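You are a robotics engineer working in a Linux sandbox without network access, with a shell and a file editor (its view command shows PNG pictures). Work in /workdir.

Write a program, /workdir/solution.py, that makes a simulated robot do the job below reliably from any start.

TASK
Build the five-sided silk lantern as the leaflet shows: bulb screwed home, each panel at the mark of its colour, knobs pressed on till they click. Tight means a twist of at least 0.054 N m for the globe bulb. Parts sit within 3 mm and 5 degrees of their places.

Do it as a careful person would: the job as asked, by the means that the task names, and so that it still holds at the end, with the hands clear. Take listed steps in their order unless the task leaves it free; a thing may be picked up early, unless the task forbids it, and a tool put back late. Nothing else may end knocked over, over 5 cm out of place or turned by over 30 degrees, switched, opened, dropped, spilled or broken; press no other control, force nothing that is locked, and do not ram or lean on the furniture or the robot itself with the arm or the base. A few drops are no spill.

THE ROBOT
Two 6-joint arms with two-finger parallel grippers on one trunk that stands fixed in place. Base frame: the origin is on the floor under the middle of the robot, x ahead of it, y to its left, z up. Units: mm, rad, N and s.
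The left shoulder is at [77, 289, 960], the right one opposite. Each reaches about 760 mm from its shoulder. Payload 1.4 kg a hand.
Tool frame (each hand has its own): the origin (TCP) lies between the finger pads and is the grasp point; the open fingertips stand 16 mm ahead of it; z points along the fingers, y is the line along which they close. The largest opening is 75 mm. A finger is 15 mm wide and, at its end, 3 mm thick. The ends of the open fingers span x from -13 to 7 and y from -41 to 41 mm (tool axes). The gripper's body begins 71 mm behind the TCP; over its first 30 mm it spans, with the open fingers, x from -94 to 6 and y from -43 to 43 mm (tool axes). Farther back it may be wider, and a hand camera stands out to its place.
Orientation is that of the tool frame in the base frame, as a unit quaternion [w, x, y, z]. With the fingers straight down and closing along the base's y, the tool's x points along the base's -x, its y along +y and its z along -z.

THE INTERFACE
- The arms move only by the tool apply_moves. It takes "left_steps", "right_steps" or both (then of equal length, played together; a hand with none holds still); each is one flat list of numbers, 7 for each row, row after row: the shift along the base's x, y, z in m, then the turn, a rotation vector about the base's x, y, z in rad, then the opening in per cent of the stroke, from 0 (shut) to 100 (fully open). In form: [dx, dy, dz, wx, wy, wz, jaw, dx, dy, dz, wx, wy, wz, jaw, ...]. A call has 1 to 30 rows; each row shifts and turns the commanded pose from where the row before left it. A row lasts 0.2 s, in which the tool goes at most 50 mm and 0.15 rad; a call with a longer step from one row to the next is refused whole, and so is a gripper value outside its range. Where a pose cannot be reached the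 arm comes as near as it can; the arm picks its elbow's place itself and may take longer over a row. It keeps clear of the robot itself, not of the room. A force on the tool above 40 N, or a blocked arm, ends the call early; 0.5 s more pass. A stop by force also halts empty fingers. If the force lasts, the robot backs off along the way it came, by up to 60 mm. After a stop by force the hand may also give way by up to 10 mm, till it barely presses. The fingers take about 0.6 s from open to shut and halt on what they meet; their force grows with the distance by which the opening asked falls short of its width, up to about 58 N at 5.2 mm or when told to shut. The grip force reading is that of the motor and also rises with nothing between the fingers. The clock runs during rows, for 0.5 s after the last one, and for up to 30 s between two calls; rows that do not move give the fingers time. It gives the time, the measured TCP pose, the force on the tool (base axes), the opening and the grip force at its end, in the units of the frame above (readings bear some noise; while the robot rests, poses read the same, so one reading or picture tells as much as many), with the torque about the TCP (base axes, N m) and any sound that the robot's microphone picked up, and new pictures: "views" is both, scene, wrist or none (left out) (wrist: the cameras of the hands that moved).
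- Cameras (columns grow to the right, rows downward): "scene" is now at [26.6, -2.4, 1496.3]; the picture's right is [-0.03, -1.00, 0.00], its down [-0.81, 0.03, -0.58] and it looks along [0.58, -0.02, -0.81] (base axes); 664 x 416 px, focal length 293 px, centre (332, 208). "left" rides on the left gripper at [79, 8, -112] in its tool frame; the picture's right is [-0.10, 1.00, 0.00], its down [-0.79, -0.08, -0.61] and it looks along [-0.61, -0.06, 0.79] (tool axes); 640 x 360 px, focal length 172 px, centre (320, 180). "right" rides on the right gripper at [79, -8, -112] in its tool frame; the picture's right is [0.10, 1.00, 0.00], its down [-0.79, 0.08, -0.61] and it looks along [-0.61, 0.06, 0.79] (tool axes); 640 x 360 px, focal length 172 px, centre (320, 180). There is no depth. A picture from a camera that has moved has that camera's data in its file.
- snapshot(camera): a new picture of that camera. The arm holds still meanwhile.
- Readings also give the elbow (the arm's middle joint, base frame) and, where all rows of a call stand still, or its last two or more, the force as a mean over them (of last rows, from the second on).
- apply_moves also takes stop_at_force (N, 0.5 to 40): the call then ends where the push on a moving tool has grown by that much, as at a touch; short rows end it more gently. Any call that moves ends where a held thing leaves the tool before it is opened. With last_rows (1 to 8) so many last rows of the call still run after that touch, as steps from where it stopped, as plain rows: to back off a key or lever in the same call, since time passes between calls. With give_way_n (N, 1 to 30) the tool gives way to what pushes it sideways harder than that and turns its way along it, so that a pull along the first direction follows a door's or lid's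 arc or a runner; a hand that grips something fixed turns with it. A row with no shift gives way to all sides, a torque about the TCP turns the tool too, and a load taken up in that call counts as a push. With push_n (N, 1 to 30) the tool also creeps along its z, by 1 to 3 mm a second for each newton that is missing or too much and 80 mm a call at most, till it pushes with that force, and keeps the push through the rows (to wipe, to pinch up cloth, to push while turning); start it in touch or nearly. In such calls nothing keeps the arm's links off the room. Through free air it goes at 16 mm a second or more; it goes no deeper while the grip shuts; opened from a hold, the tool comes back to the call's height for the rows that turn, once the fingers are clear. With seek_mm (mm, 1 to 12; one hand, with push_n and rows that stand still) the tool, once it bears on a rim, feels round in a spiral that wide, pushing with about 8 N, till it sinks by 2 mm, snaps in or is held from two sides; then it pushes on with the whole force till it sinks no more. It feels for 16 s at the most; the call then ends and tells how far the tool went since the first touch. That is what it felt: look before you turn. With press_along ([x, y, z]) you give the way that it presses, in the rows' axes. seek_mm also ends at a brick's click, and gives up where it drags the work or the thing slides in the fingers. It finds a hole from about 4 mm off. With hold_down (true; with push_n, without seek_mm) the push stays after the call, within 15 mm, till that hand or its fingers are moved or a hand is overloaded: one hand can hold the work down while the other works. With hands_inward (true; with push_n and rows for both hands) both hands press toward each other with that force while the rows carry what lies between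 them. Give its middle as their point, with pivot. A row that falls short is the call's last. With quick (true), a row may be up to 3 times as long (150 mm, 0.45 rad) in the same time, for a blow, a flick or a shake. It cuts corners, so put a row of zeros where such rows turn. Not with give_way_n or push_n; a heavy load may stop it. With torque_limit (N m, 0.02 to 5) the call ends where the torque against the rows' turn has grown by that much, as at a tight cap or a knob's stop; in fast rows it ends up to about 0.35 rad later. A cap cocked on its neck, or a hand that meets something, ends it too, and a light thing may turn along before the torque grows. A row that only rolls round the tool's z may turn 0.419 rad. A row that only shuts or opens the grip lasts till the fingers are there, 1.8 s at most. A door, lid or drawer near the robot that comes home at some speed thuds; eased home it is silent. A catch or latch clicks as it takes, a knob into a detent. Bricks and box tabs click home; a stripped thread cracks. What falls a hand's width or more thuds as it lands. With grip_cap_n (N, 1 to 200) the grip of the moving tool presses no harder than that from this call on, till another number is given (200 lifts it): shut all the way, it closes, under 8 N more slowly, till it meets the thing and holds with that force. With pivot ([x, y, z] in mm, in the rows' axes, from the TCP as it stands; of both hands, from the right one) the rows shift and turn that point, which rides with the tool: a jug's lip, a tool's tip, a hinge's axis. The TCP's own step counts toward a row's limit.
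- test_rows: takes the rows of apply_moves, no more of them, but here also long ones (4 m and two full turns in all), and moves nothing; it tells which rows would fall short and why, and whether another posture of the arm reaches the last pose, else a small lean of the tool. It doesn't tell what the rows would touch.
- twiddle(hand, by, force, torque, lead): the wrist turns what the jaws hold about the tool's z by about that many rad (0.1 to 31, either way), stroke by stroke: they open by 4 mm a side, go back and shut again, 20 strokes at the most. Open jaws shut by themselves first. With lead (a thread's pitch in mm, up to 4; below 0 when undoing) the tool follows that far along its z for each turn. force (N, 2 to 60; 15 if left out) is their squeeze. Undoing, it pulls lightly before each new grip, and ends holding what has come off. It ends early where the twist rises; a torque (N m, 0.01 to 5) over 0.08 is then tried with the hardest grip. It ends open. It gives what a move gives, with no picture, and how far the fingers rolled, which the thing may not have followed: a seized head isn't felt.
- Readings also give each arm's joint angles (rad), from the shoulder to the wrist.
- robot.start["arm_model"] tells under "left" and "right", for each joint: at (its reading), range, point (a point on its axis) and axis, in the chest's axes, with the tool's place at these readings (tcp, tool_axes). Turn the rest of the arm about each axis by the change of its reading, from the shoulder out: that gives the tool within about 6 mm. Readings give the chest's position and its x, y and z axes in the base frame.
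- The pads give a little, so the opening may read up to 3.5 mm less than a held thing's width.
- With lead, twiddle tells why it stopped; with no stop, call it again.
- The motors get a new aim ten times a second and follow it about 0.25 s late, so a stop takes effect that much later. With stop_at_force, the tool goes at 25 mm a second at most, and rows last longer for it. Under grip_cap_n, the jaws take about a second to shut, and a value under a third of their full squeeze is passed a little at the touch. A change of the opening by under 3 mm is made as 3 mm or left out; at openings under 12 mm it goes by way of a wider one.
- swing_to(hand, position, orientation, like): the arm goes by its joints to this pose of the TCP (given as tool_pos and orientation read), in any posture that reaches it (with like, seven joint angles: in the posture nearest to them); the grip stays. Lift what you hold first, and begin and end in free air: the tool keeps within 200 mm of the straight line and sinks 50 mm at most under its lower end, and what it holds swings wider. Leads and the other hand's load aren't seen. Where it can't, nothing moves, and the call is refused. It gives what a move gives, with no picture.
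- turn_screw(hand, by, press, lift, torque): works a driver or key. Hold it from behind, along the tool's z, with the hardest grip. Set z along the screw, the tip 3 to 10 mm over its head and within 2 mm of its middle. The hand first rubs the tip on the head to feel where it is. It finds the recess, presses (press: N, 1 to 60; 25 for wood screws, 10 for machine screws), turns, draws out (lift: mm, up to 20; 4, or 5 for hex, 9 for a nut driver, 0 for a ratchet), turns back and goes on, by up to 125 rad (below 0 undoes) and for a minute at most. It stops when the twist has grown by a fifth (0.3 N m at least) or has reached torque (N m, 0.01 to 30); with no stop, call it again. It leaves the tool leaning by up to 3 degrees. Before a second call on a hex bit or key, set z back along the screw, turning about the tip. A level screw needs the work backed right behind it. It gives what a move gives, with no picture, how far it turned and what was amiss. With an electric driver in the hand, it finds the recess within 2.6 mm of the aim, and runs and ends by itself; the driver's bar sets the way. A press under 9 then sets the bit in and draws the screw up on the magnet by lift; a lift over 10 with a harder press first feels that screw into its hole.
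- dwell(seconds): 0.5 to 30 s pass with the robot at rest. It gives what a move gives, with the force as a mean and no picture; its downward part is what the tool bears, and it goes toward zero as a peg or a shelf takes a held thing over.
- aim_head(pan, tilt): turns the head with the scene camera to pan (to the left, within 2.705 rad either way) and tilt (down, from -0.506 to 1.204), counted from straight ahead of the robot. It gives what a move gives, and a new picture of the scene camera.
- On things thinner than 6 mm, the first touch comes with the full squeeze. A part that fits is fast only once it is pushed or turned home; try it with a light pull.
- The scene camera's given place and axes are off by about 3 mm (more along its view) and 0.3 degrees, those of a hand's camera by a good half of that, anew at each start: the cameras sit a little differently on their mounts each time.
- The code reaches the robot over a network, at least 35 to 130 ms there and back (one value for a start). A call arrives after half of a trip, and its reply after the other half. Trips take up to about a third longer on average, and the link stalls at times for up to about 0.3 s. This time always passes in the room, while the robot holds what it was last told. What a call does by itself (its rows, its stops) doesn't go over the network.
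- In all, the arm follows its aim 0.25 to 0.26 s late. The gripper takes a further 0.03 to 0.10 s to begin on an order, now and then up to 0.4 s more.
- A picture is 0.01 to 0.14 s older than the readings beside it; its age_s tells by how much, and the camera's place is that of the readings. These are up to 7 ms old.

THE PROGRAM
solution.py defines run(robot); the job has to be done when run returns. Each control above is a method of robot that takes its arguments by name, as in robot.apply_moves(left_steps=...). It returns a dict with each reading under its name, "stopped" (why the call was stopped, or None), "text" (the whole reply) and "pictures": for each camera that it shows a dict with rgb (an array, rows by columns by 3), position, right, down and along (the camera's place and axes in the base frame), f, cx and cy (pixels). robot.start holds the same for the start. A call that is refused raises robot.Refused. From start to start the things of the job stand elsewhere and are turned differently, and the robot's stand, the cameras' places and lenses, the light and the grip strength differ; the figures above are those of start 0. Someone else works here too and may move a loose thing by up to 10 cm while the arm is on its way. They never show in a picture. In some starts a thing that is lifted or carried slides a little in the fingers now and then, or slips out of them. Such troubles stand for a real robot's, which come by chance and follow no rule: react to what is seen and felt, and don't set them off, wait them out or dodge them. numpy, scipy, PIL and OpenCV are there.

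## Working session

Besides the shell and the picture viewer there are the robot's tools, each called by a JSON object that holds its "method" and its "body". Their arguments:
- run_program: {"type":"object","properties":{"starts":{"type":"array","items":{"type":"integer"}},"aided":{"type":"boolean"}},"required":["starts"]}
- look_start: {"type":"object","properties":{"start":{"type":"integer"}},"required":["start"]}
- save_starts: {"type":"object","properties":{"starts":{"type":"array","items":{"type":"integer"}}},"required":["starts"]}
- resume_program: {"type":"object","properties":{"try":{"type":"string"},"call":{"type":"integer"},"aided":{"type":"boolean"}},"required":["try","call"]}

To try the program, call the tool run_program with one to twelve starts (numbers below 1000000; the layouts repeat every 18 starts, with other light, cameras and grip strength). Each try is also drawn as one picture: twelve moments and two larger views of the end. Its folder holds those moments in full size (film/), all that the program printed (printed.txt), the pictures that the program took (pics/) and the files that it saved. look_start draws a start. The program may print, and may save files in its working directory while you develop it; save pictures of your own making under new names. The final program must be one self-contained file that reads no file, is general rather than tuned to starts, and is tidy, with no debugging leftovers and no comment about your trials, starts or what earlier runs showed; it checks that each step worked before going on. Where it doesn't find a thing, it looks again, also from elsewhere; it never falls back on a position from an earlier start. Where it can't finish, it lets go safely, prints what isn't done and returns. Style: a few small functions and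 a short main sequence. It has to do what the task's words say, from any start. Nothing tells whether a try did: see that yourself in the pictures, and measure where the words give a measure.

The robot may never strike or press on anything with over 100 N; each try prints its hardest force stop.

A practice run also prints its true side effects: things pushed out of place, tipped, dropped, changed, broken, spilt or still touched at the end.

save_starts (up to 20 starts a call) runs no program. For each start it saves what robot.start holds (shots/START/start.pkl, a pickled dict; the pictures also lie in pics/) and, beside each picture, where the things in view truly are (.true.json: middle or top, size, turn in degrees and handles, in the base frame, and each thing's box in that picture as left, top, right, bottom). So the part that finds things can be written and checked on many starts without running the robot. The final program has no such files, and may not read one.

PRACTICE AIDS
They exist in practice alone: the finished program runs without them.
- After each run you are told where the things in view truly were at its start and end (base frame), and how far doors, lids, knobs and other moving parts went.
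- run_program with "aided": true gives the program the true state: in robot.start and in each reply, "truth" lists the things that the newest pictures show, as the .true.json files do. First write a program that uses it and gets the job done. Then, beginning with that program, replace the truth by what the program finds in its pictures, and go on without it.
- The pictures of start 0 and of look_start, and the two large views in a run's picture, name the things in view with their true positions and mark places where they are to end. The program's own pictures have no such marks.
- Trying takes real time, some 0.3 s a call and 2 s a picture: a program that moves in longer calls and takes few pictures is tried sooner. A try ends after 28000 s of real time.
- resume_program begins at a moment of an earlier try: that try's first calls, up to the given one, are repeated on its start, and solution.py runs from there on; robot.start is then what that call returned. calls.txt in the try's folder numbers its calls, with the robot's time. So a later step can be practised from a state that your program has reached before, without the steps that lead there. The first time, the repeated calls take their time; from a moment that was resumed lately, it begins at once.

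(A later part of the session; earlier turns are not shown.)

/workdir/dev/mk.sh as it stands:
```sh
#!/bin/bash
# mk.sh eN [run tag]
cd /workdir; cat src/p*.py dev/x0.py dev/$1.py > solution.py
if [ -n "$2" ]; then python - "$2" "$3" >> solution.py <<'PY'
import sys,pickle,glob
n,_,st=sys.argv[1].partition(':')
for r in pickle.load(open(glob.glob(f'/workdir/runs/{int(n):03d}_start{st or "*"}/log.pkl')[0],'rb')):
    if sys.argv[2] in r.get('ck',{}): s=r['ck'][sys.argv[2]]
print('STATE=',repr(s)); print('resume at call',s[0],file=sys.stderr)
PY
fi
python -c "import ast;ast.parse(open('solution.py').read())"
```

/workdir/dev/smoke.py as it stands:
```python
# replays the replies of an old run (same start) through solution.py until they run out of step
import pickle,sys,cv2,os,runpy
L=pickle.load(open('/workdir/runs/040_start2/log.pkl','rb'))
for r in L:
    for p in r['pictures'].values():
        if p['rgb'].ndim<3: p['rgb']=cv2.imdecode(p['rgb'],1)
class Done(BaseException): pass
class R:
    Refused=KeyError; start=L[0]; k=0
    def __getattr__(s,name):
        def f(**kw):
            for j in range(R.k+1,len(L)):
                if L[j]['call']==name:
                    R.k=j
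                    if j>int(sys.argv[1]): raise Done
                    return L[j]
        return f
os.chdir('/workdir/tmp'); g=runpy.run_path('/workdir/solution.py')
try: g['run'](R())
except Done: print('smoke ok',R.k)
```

```bash
cd /workdir; cat src/p8*.py src/p9*.py
```

```text
# ---------------------------------------------------------------- handling the parts

PECKS, SPOTS = 10, box_corners(np.arange(-5, 5.1, 0.5), np.arange(-5, 5.1, 0.5), [0])


def sight(room, arm, thing, play=None, trace=1.0):
    """Find a thing at its place, or at least this share of its edges."""
    fit = room.see(arm, thing, play)
    if not fit.good and fit.share < trace:
        raise Setback("the %s is not where it was" % thing.name, thing)


def view(room, arm, point, distance, yaws=range(0, 360, 15)):
    """Take a hand to where its camera looks down on a point."""
    tools = hand_poses(point, yaws, range(0, 41, 10)) @ shift(z=-distance)
    room.go(arm, tools[room.cost(arm, tools, arm.opening, 20.0).argmin()])


def search(room, thing):
    """Look for a thing with the head and, until it shows beyond doubt, with the hands from several places."""
    finds = [spot(room, thing, head_picture(room))]
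    for x, y in ((230, 180), (230, 0), (380, 250), (230, -180), (380, -100), (330, -380)):
        if believe(room, thing, finds[-1], WARY):
            return
        arm = room.left if y >= 0 else room.right
        with contextlib.suppress(Setback):
            view(room, arm, (x, y, TABLE), 170)
        finds.append(spot(room, thing, arm.look()))
    if not believe(room, thing, max(finds, key=lambda find: find.clarity)):
        room.blanks.clear()
        raise Setback("the %s is nowhere to be seen" % thing.name)


def peer(room, point, offset, axis=UP):
    """Bring either hand's camera, if one can get there, to look down an axis on a point at this offset in the tool frame."""
    tools = hand_poses(point, range(0, 360, 15), range(0, 41, 10))[:, None] @ turn(2, np.radians(range(-100, 101, 25)))
    tools = tools.reshape(-1, 4, 4) @ inv(shift(*offset))
    costs = np.array([room.cost(arm, tools, 30, 12.0) - 5 * unit(place(tools, arm.mount[:3, 3]) - point) @ axis
                      for arm in room.arms]) + np.where(tools[:, 2, 3] < TABLE + 42, np.inf, 0)
    which, k = np.unravel_index(costs.argmin(), costs.shape)
    if costs[which, k] < np.inf:
        room.go(room.arms[which], tools[k], 30)
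        return room.arms[which]


def size_up_bulb(room, bulb):
    """From afar a bulb is little more than a ball: look straight down on it to see how it lies."""
    globe = place(bulb.pose, GLOBE_HEIGHT * UP)
    arm = peer(room, globe, (40, 0, 70))
    if arm:
        believe(room, bulb, spot(room, bulb, arm.look()))
        sight(room, arm, bulb, bulb.play)
        if np.linalg.norm(place(bulb.pose, GLOBE_HEIGHT * UP) - globe) > 25:
            raise Setback("the bulb lies elsewhere than it seemed")


def size_up_knob(room, knob):
    """Look straight down on a knob to see whether it stands or lies, and which way."""
    ball = np.r_[place(knob.pose, KNOB_HEIGHT * UP)[:2], TABLE + KNOB_HEIGHT]
    arm = peer(room, ball, (75, 0, -15))
    if arm:
        poses = set_down(shift(*ball)) @ np.r_[spins(1), spins(12) @ LYING_KNOB]
        found = best_fit(arm.look(), KNOB, poses, room.solids(knob), play=(6, 6, 3, 0.05, 0.05, 10)).pose
        knob.pose = shift(*ball - place(found, KNOB_HEIGHT * UP)) @ found
        sight(room, arm, knob, knob.play)


def size_up_post(room, post):
    """See from the side how a post leans in its bore, and then from above how it is turned."""
    arm = room.right
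    view(room, arm, place(bore(room, post), POST_HEIGHT * UP), 80)
    sight(room, arm, post.on)
    poses = upright(bore(room, post)[:3, 3], heading(post.pose[:3, 0])) @ LEANING_POSTS
    believe(room, post, best_fit(arm.look(), POST, poses, room.solids(post, grow=3), play=(2, 2, 2, 6, 6, 1)))
    post.play = post.unfound[1]
    arm = peer(room, place(post.pose, POST_HEIGHT * UP), (45, 0, 55), post.pose[:3, 2])
    if arm:
        sight(room, arm, post.on)
        doubt = spread((3, 3, 0.5, 0.05, 0.05, 6), post.pose)
        fits = [Fit(arm.look(), (), POST_TOP, post.pose @ spin, doubt, reaches=(8, 6, 4, 3, 2, 1.5)) for spin in spins(24)]
        fit = max(fits, key=lambda fit: fit.count)
        if not fit.good:
            raise Setback("the post's top is not where it should be")
        post.pose = post.pose @ turn(2, heading((inv(post.pose) @ fit.pose)[:3, 0]))


def size_up(room, part):
    """Have a close look at a part that may have rolled or fallen."""
    if part.kind is POSTS and part.on is part.rack:
        size_up_post(room, part)
    elif part.kind is BULBS and not part.on:
        size_up_bulb(room, part)
    elif part.kind is KNOBS and not part.on:
        size_up_knob(room, part)


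def look_on(room, arm):
    """A hand sees a tall part only end on: bring the other one to a new place, from where it sees the part's side."""
    other, frame = arm.other, upright(arm.held.pose[:3, 3], heading(arm.pose[:3, 1]) - math.pi / 2)
    angles, downs, distances = box_corners(np.radians([*range(-45, 46, 15), *range(135, 226, 15)]), (0.2, 0.6), (190, 240)).T
    eyes = place(frame, np.c_[np.sin(angles), np.cos(angles), downs] * (distances / np.hypot(1, downs))[:, None])
    tools = hand_poses((0, 0, 0), range(0, 360, 15), range(0, 51, 10))
    tools = np.array([shift(*eye) for eye in eyes])[:, None] @ tools @ shift(*-other.mount[:3, 3])
    points = place(inv(tools), place(frame, box_corners((-45, 0, 45), [0], (-110, -40, 30, 110))))
    ahead = place(inv(other.mount), points)
    blocked = hidden(points.reshape(-1, 3), other.mount[:3, 3], gripper_shape(other.opening).solids(np.eye(4), 3))
    seen = np.all(np.abs(ahead[..., :2]) < ahead[..., 2:] * [1.6, 0.95], -1) & ~blocked.reshape(points.shape[:-1])
    stale = np.linalg.norm(eyes - place(other.pose, other.mount[:3, 3]), axis=1) < 80
    costs = 8 * (1 - seen.mean(-1)) + (2 * np.sin(angles) ** 2 + distances / 100 + 2 * stale)[:, None]
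    fair = seen.mean(-1) > 0.7
    costs = costs[fair] + room.cost(other, tools[fair], other.opening, 30.0, also=[bulk(arm)])
    for k in costs.argsort()[:min(3, np.isfinite(costs).sum())]:
        if room.route(other, other.posture(tools[fair][k]), 16.0) is not None:
            return room.travel(other, tools[fair][k])


def approach(room, arm, part, grasp, distance, must_see):
    if part.on:
        sight(room, arm, part.on)
    sight(room, arm, part, trace=1.0 if must_see else 0.0)
    goal = part.pose @ grasp @ shift(z=-distance)
    if room.clearance(arm, arm.posture(goal), arm.opening, but=room.things) < -6:
        raise Setback("the furniture is in the way to the %s" % part.name)
    arm.glide(goal, 12 if distance else 6)
    arm.settle(goal, 1.5 if distance else 1.0)


def feel_table(arm):
    """Touch the table with the fingertips, which tells the hand's height better than the sight of a small thing."""
    for _ in range(3):
        before = arm.pose[2, 3]
        arm.dip(7)
        if arm.pose[2, 3] > before - 5:
            tips = place(arm.pose, box_corners((-7, 6), (-arm.opening / 2, arm.opening / 2), [16]))
            arm.correct(np.eye(9)[8] * (TABLE - tips[:, 2].min()))
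            return arm.dip(-5)


def close_in(room, arm, part, grasp):
    """Bring the open hand to a grasp, given in the part's frame, looking at the part on the way."""
    room.go(arm, part.pose @ grasp @ shift(z=-STAND_OFF), part.kind.opening)
    arm.way_out = arm.pose
    for distance in (STAND_OFF, CLOSE) if part.kind is SILKS else (CLOSE,):
        approach(room, arm, part, grasp, distance, must_see=part.kind is not SILKS)
    approach(room, arm, part, grasp, 0.0, must_see=part.kind is not SILKS and part.kind is not KNOBS)
    if part.kind is KNOBS and not part.on:
        feel_table(arm)
        approach(room, arm, part, grasp, 0.0, must_see=False)


def take(room, part, move):
    """Grip a part as the move has it, unless the hand holds it already."""
    arm, kind = move.arm, part.kind
    arm.planned_hold = inv(move.grasp)
    if arm.held:
        return
    part.pose = move.start
    close_in(room, arm, part, move.grasp)
    error = twist_to(np.eye(4), inv(part.pose @ move.grasp) @ arm.pose)
    arm.grip(0, grip_cap_n=kind.squeeze)
    part.origin, arm.clicked = part.whereabouts, False
    arm.held, arm.hold = part, inv(move.grasp @ nudged(np.eye(4), error * [1, 0, 1, 0, 1, 0]))
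    if not arm.grips:
        arm.held, part.tumbled = None, True
        raise Setback("the fingers missed the %s" % part.name, part if part.rack else None)
    arm.way_out = raised(arm.pose, lift_from(part.pose, kind))


def let_go(arm, kind):
    arm.held, arm.way_out = None, arm.pose @ shift(z=-STAND_OFF)
    arm.grip(kind.opening)
    arm.withdraw()


def take_aim(room, arm, host=None, most_turn=8):
    """See afresh how the part sits in the fingers, and where its host is, with the other hand too if it looks on."""
    kind, arm.hold_doubt = arm.held.kind, spread(ANY_SLIP, arm.pose, arm.held.pose)
    if not arm.grips:
        raise Setback("the %s has slipped out" % arm.held.name)
    if host:
        sight(room, arm, host, trace=0.25)
    if kind.slip and not room.see_held(arm, arm, kind.slip):
        room.see_held(arm, arm, 2.5 * np.array(kind.slip))
    if host and arm.other.name not in room.parked and room.see(arm.other, host).good:
        room.see_held(arm, arm.other, kind.side_slip)
    if not near(arm.hold, arm.planned_hold, np.inf, most_turn):
        raise Setback("the %s has turned in the fingers" % arm.held.name)


def height(arm, seat):
    return arm.held.pose[2, 3] - seat[2, 3]


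def feel_tip(arm, seat):
    """The held part's tip rests on its seat's rim: correct the part's pose in the way that the picture left open."""
    part = arm.held.pose
    rates = np.r_[UP, np.cross(part[:3, 2] * arm.held.kind.tip, UP)]
    leaning = arm.hold_doubt @ rates
    gap = np.clip(arm.held.kind.entry - height(arm, seat), -3, 3)
    arm.held.pose = nudged(part, 0.8 * gap * leaning / (rates @ leaning))
    arm.hold = inv(arm.pose) @ arm.held.pose


def peck(arm, seat, belief):
    """Set the held part's tip down where its way in most likely is; if it doesn't go in there, that grows less likely."""
    kind, spot = arm.held.kind, SPOTS[belief.argmax()]
    if height(arm, seat) < kind.entry + 1.5:
        arm.dip(height(arm, seat) - kind.entry - 4)
    arm.settle(seat @ shift(*spot + kind.entry * UP) @ inv(arm.hold), 0.6, place(arm.hold, kind.tip * UP), 7, True)
    arm.dip(height(arm, seat) - kind.entry + 2)
    landing = place(inv(seat) @ arm.held.pose, kind.tip * UP)
    arm.dip(6)
    if height(arm, seat) < kind.entry - 4.5:
        return True
    feel_tip(arm, seat)
    trail = np.linspace(landing, place(inv(seat) @ arm.held.pose, kind.tip * UP), 8)
    belief *= 1 - 0.85 * np.exp(-((SPOTS - trail[:, None])[..., :2] ** 2).sum(2).min(0) / 1.5)
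    arm.dip(height(arm, seat) - kind.entry - 3)
    return False


def sink(arm, seat):
    """Lower the held part all the way into its seat, stirring where it catches."""
    catches = 0
    while catches < 3:
        before = height(arm, seat)
        arm.glide(raised(seat, max(before - 30, -2)) @ inv(arm.hold), 6 if before > 28 else 3)
        if np.linalg.norm(twist_to(seat, arm.held.pose)[:2]) > 5:
            break
        if height(arm, seat) < 2 or before - 2 < height(arm, seat) < max(5, arm.held.kind.entry / 10):
            return True
        if height(arm, seat) > before - 2:
            arm.stir(raised(seat, before) @ inv(arm.hold), np.zeros(3), 3, rad(2), 4)
            catches += 1
    return arm.clicked


def enter(room, arm, host, at, hover):
    """Peck at the seat until the held part goes in; after every few pecks in vain, rise and take a better aim."""
    kind, across = arm.held.kind, (inv(host.pose @ at) @ arm.pose)[:3, 1]
    belief = np.exp(-((SPOTS ** 2).sum(1) + (SPOTS @ across) ** 2) / 7)
    for attempt in range(PECKS):
        arm.way_out = raised(host.pose @ at, kind.entry + 6) @ inv(arm.hold)
        arm.glide(arm.way_out, 6)
        blocked = arm.force[2] > 3.0
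        if not blocked:
            take_aim(room, arm, host)
            if peck(arm, host.pose @ at, belief):
                arm.held.origin = host.pose @ at, SEATED, host
                if sink(arm, host.pose @ at):
                    return
        if blocked or attempt % 3 == 1:
            arm.withdraw()
            arm.glide(hover(), 8)
            if kind.side_slip:
                look_on(room, arm)
                belief = belief ** 0.3
            take_aim(room, arm, host)
            arm.settle(hover(), 1.5)
    raise Setback("the %s does not go in" % arm.held.name)


def put(room, arm, host, at, entry):
    """Carry the held part to a pose in the host's frame, or in the room's if there is no host, and set it in."""
    def tool(up, aside=0.0):
        return raised((host.pose if host else np.eye(4)) @ at, entry + up) @ shift(y=aside) @ inv(arm.hold)

    arm.withdraw()
    arm.held.on = None
    take_aim(room, arm)
    hovers = [(HOVER, 0), *itertools.product((HOVER, 19, 10), (-22, 22))]
    best = np.argmin(room.cost(arm, np.array([tool(*hover) for hover in hovers]), arm.opening) + [0, 1, 1, 2, 2, 3, 3])
    room.go(arm, tool(*hovers[best]))
    if host and arm.held.kind is BULBS:
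        look_on(room, arm)
    take_aim(room, arm, host)
    arm.settle(tool(*hovers[best]), 1.5)
    if host:
        enter(room, arm, host, at, lambda: tool(*hovers[best]))
    else:
        sink(arm, at)


def swivel(arm, end):
    """Turn the held part where it stands."""
    arm.glide(raised(end, 1.5) @ inv(arm.hold), 20)
    arm.settle(raised(end, 1.5) @ inv(arm.hold), 1.0)


def leave(room, part, move):
    """Take a part to a stop on its way, and let go of it there."""
    host = room.base if part.kind is SILKS else part.rack
    at = inv(host.pose) @ move.end if host else move.end
    take(room, part, move)
    if can_swivel(part):
        swivel(move.arm, move.end)
    elif host:
        put(room, move.arm, host, at, part.kind.entry)
        nestle(move.arm)
        part.whereabouts, part.tumbled = (host.pose @ at, SEATED, host), True
    else:
        put(room, move.arm, None, at, 0.0)
        part.play, part.tumbled = part.unfound[1], part.tumbled or room.setbacks > 0
    let_go(move.arm, part.kind)


def bring(room, part, host, seats):
    """Take a part to the handiest of these seats on the host, leaving it on the way if need be; the hand keeps hold of it."""
    if part.root in missing(room):
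        search(room, part.root)
    for _ in range(5):
        if part.tumbled and not in_hand(room, part):
            size_up(room, part)
        move, direct = next_move(room, part, host.pose @ seats)
        if direct:
            at = inv(host.pose) @ move.end
            take(room, part, move)
            put(room, move.arm, host, at, part.kind.entry)
            return move.arm, at
        leave(room, part, move)
    raise Setback("the %s cannot be taken to its place" % part.name)


def nestle(arm):
    arm.bear(3.0)
    arm.bear(0.0)


def press(arm):
    """Press the held knob down harder and harder, until it clicks or the arm can do no more."""
    with contextlib.suppress(Setback):
        for push in range(8, 27, 3):
            if not arm.clicked:
                arm.bear(push)
    arm.anchor()
    arm.bear(0.0)


def build_in(room, part, host, seats, finish=nestle):
    """Set a part into one of the seats, let go of it, and see that it stays there."""
    arm, at = bring(room, part, host, np.array(seats))
    finish(arm)
    if height(arm, host.pose @ at) < -7 and not arm.clicked:
        raise Setback("nothing bears the %s" % part.name, host)
    let_go(arm, part.kind)
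    part.whereabouts = host.pose @ at, SEATED, host
    if not arm.clicked:
        sight(room, arm, room.base)
        seen = room.see(arm, part).good or part.kind is SILKS
        if part.kind is KNOBS or not (seen and near(host.pose @ at, part.pose, 3, 5)):
            part.play = ASKEW
            raise Setback("the %s is not home" % part.name)
    part.pose, part.seated = host.pose @ at, True


# ---------------------------------------------------------------- the steps of the leaflet

# The wrist's reading (N m) of a tight bulb: twice what is asked, as friction shows in it too.
TIGHT = 0.11


def get_bearings(room):
    """Let each hand look at the base, which shows how far off its readings are, and read the colours of the marks."""
    votes, patch = 0, box_corners(range(-12, 13, 4), (-14, -12, -10), [0])
    for arm in room.arms:
        view(room, arm, place(room.base.pose, DECK * UP), 130)
        arm.calibrate()
        sight(room, arm, room.base)
        votes += np.array([colour_votes(room, arm, room.base, place(side(k), patch)) for k in range(5)])
    room.marks = matched(votes)


def read_colours(room):
    """Look into the rack at a slant, to tell the panels apart."""
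    rack, arm = room.panels[0].on, room.right
    yaw = round(math.degrees(heading(rack.pose[:3, 0])))
    view(room, arm, place(rack.pose, (0, 0, 110)), 70, yaw + np.array([-50, -40, -30, 30, 40, 50]))
    sight(room, arm, rack)
    patch = box_corners(range(-30, 31, 6), [0], range(30, 105, 6))
    votes = [colour_votes(room, arm, panel, patch) for panel in room.panels]
    for panel, colour in zip(room.panels, matched(votes)):
        panel.name, panel.shape = colour + " panel", PANELS[colour]


def arrived(base, goal):
    return np.abs(twist_to(base.pose, goal) / [6, 6, 99, 1, 1, rad(2.5)]).max() < 1


def drag_base(room, goal):
    """Slide the base by its socket; the hand has to lead it, as it lags behind."""
    base, lead = room.base, goal
    cost, arm, grasp, _, _ = best_move(room, base, base.pose, goal)
    if cost == np.inf:
        return
    close_in(room, arm, base, grasp)
    arm.grip(0, grip_cap_n=BASES.squeeze)
    for _ in range(4):
        hold, arm.way_out = inv(arm.pose) @ base.pose, lead @ grasp @ shift(z=-STAND_OFF)
        arm.glide(lead @ grasp, 8, push=-5.0)
        base.pose = set_down(arm.pose @ hold)
        room.see(arm, base, DRAGGED)
        if arrived(base, goal):
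            break
        lead = nudged(lead, twist_to(base.pose, goal).clip(*np.outer((-1, 1), [13, 13, 0, 0, 0, 0.35])))
    arm.bear(0.0)
    let_go(arm, BASES)
    sight(room, arm, base, DRAGGED)
    base.pose = set_down(base.pose)
    sight(room, arm, base, LOOSE)


def make_room(room, pose):
    """Move aside the knobs that could hardly be picked up once the lantern stands in this pose."""
    then = imagine(room, [], [Thing("lantern", LANTERN, pose)])
    for knob in [knob for knob in room.knobs if in_hand(room, knob)] + crowded(room, pose):
        ways = [(best_move(room, knob, knob.pose, stop), best_move(then, knob, stop, stop)) for stop in stops(then, knob)]
        move, later = min(ways, key=lambda way: way[0].cost + way[1].cost)
        if move.cost + later.cost < np.inf:
            leave(room, knob, move)


def place_base(room):
    """Bring the base to where both arms can work on it, unless it still stands there."""
    if room.placed is not None and near(room.base.pose, room.placed, 20, 5):
        return
    goal = work_place(room)
    make_room(room, goal)
    for _ in range(3):
        if not arrived(room.base, goal):
            drag_base(room, goal)
    make_room(room, room.base.pose)
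    room.placed = room.base.pose


def straighten_bulb(room, arm):
    """The thread catches only an upright bulb: with its cap in the socket, swing its globe over the socket."""
    for allowed in (1.5, 1.5, 2.0, 3.0):
        nestle(arm)
        take_aim(room, arm, room.base, most_turn=25)
        seat = room.base.pose @ shift(z=BULB_CAUGHT)
        lean = np.cross(place(room.bulb.pose, GLOBE_HEIGHT * UP) - seat[:3, 3], UP)
        if np.linalg.norm(lean) > 8 or room.bulb.pose[2, 2] < math.cos(rad(15)):
            break
        if np.linalg.norm(lean) < allowed:
            return
        goal = nudged(seat, np.r_[0, 0, 0, lean / GLOBE_HEIGHT]) @ inv(seat) @ arm.pose
        arm.glide(goal, 3)
        arm.settle(goal, 0.6)
    raise Setback("the bulb would topple")


def set_bulb(room):
    place_base(room)
    build_in(room, room.bulb, room.base, [shift(z=BULB_CAUGHT)], lambda arm: straighten_bulb(room, arm))


def on_globe(room, arm, lean, angles):
    """Tool poses that hold the globe of the bulb in its socket, turned by these angles from straight ahead of the arm."""
    globe = place(room.base.pose, (BULB_CAUGHT - 2 + GLOBE_HEIGHT) * UP)
    return hand_poses(globe, math.degrees(heading(globe - shoulder(arm.side))) + np.array(angles), [lean])


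def screwing_plan(room):
    """The arm, the least lean and the widest sweep with which the bulb can be turned."""
    for lean, sweep, arm in itertools.product((0, 10, 20, 30), (80, 48), (room.right, room.left)):
        tools = on_globe(room, arm, lean, (0, 0, -sweep, sweep))
        tools[0] = tools[0] @ shift(z=-STAND_OFF)
        if leeway(arm.posture(tools)).min() > 0.08:
            return arm, lean, sweep
    raise Setback("the bulb is out of reach")


def screw_bulb(room):
    """Turn the bulb stroke by stroke, with a grip so light that it slips before the thread could strip."""
    (arm, lean, sweep), twists = screwing_plan(room), []
    room.go(arm, on_globe(room, arm, lean, [0])[0] @ shift(z=-STAND_OFF), BULBS.opening)
    sight(room, arm, room.base)
    sight(room, arm, room.bulb)
    arm.way_out = arm.pose
    arm.glide(on_globe(room, arm, lean, [0])[0], 8)
    while len(twists) < 90:
        back = on_globe(room, arm, lean, range(-sweep if twists else 0, sweep + 1, 16))
        arm.follow(arm.posture(back))
        arm.settle(back[-1], 1.0)
        arm.grip(0, grip_cap_n=8 if len(twists) < 60 else 12)
        for angle in range(sweep, -sweep, -16):
            arm.follow(arm.posture(on_globe(room, arm, lean, (angle - 5, angle - 11, angle - 16))), rest=2)
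            twists.append(arm.twist)
            if sum(twists[-3:]) > 3 * TIGHT:
                let_go(arm, BULBS)
                room.bulb.pose = room.base.pose @ shift(z=BULB_HOME)
                return sight(room, arm, room.bulb)
        arm.grip(BULBS.opening)
    raise Setback("the bulb does not get tight")


def set_post(room):
    """Set the next post of the rack into the farthest empty hole."""
    holes = vacant(room, room.base, [corner(k) for k in range(5)])
    farthest = max(holes, key=lambda at: np.linalg.norm((room.base.pose @ at)[:3, 3] - shoulder(-1)))
    build_in(room, next(post for post in room.posts if not post.seated), room.base, [farthest])


def set_panel(room):
    """Set the panel that is under way, else the most awkward one, while there are still free sides to leave it in."""
    def urgency(panel):
        cost = best_move(room, panel, panel.pose, room.base.pose @ mark(room, panel)).cost
        return in_hand(room, panel) or panel.on is room.base, max(cost, DETOUR)

    panel = max((panel for panel in room.panels if not panel.seated), key=urgency)
    build_in(room, panel, room.base, [mark(room, panel)])


def set_ring(room):
    """Set the ring over the pins; from then on they stand where it holds them."""
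    build_in(room, room.ring, room.base, [shift(z=DECK + POST_HEIGHT)])
    for post in room.posts:
        post.on = room.ring


def set_knob(room):
    """Press a knob on the pin that suits it best: first those with room round them, and those that only one arm reaches."""
    def urgency(knob):
        return (in_hand(room, knob) or knob.on is not None, knob not in missing(room),
                min(table_gaps(room, knob.pose[None, :3, 3], [knob])[0], 22), np.linalg.norm(knob.pose[:3, 3] - shoulder(-1)))

    loose = [knob for knob in room.knobs if not knob.seated]
    if loose:
        pins = vacant(room, room.ring, [shift(*point) for point in polygon(5, HOLE_RADIUS, RING_HEIGHT)])
        build_in(room, max(loose, key=urgency), room.ring, pins, press)


# ---------------------------------------------------------------- setbacks, and the main sequence

TRIES = 12


def back_off(room):
    """Take the hands out of what they were at. What has slipped out has most likely fallen back; what has clicked stays."""
    for arm in room.arms:
        arm.anchor()
        part = arm.held
        if part and (arm.clicked or not arm.grips):
            part.whereabouts, part.seated, part.tumbled = part.origin, arm.clicked, True
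            let_go(arm, part.kind)
        elif arm.way_out is not None:
            arm.grip(arm.jaw if part else max(arm.jaw, arm.opening + 12))
            arm.withdraw()


def find_again(room, thing):
    """A part that was not at its place may lie anywhere on the table; else what it stands on may have been moved."""
    if thing.kind and not (thing.rack or thing.seated or thing is room.base):
        room.blanks += [thing.pose] * (thing.kind is KNOBS)
        thing.whereabouts, thing.tumbled = thing.unfound, True
    before, root = room.base.pose, thing.root
    believe(room, root, spot(room, root, head_picture(room)), WARY if root in missing(room) else 1.0)
    if room.base.pose is not before:
        arm = room.left if room.right.held else room.right
        view(room, arm, place(room.base.pose, 100 * UP), 150)
        sight(room, arm, room.base, LOOSE)


def persist(room, step):
    """Do a step; after a setback, back off, find anew what was astray and try again."""
    astray = None
    for room.setbacks in range(TRIES):
        try:
            if room.setbacks:
                back_off(room)
            if astray:
                find_again(room, astray)
            return step(room)
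        except (Setback, ValueError) as trouble:
            if room.setbacks == TRIES - 1:
                raise Setback(str(trouble))
            print("Trying again, as", trouble)
            astray = getattr(trouble, "astray", None)


def stand_down(room):
    """Set down what the hands still hold, and take them clear."""
    back_off(room)
    for arm in room.arms:
        if arm.held:
            part, arm.planned_hold = arm.held, arm.hold
            put(room, arm, None, part.origin[0], part.kind.lift)
            let_go(arm, part.kind)
        room.park(arm)


JOB = {"finding the parts": [survey, get_bearings, read_colours],
       "placing the base": [place_base],
       "screwing in the bulb": [set_bulb, screw_bulb],
       "setting the posts": [set_post] * 5,
       "setting the panels": [set_panel] * 5,
       "setting the ring": [set_ring],
       "pressing on the knobs": [set_knob] * 5}


def run(robot):
    room, to_do = Room(robot), list(JOB)
    try:
        for task, steps in JOB.items():
            for step in steps:
                persist(room, step)
            to_do.remove(task)
        print("The lantern is built.")
    except Setback as setback:
        print("Giving up, as %s. Not done: %s." % (setback, ", ".join(to_do)))
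    with contextlib.suppress(Setback):
        persist(room, stand_down)
```

```bash
cd /workdir/dev; ./mk.sh e20; python smoke.py 30 2>&1 | tail -3; cat dryall.sh; timeout 500 bash dryall.sh 2>&1 | tail -30
```

```text
smoke ok 34
export OMP_NUM_THREADS=1; cd /workdir/dev
(python dry.py 0 1 2 3 4 5 6 7 8 > ../tmp/d1.txt 2>&1 &  python dry.py 9 10 11 12 13 14 15 16 17 > ../tmp/d2.txt 2>&1; wait); cat ../tmp/d1.txt ../tmp/d2.txt | sed -E 's/ [a-z]{2}:[lr]0\.[0-9]\([0-9>]*\)/./g' | cut -c1-520
0. screw:r0/80 po:r1.1(30>30)...... bl:r1.1(40>40)...... kn:l1.2(30>30). kn:r1.1(20>20) calls 263 27s
1.. screw:r0/80............ kn:r1.3(20>20)... calls 259 27s
2. screw:r0/80............... kn:l1.7(30>30) [3,6s] calls 254 36s
3. screw:r0/80.... [3,2s]....... kn:l1.3(20>20).. kn:r1.2(20>20). [3,2s] calls 251 31s
4... screw:r0/80....... bl:r1.7(50>50)........ kn:r1.0(20>20) calls 284 58s
5.. screw:r0/80................ calls 262 55s
6. screw:r0/80............. kn:r1.2(20>20). kn:r1.2(20>20) calls 249 28s
7. screw:r0/80................ calls 254 25s
8... screw:r0/80................ calls 272 40s
9. screw:r0/80 po:r1.5(30>30)............... calls 257 28s
10. screw:r0/80................ calls 254 33s
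11.. screw:r0/80 po:r2.3(0>0)............... calls 264 30s
12. screw:r0/80...... pu:r1.4(30>30)..... kn:l1.2(20>20). kn:l1.2(20>20) kn:l1.3(20>20) [3,4s] calls 249 36s
13. screw:r0/80..... [3,2s]...... kn:l1.3(20>20). kn:r1.2(20>20).. calls 250 28s
14. screw:r0/80................ calls 254 27s
15 bu:l1.2(11>60) screw:r0/80.............. kn:r1.4(20>20) kn:r1.2(20>20) calls 252 31s
16. screw:r0/80 po:r1.8(0>0)............ kn:l1.2(30>30).. calls 254 28s
17.. screw:r10/80...... ye:l2.0(50>50)......... kn:l1.2(30>30) calls 280 50s
```

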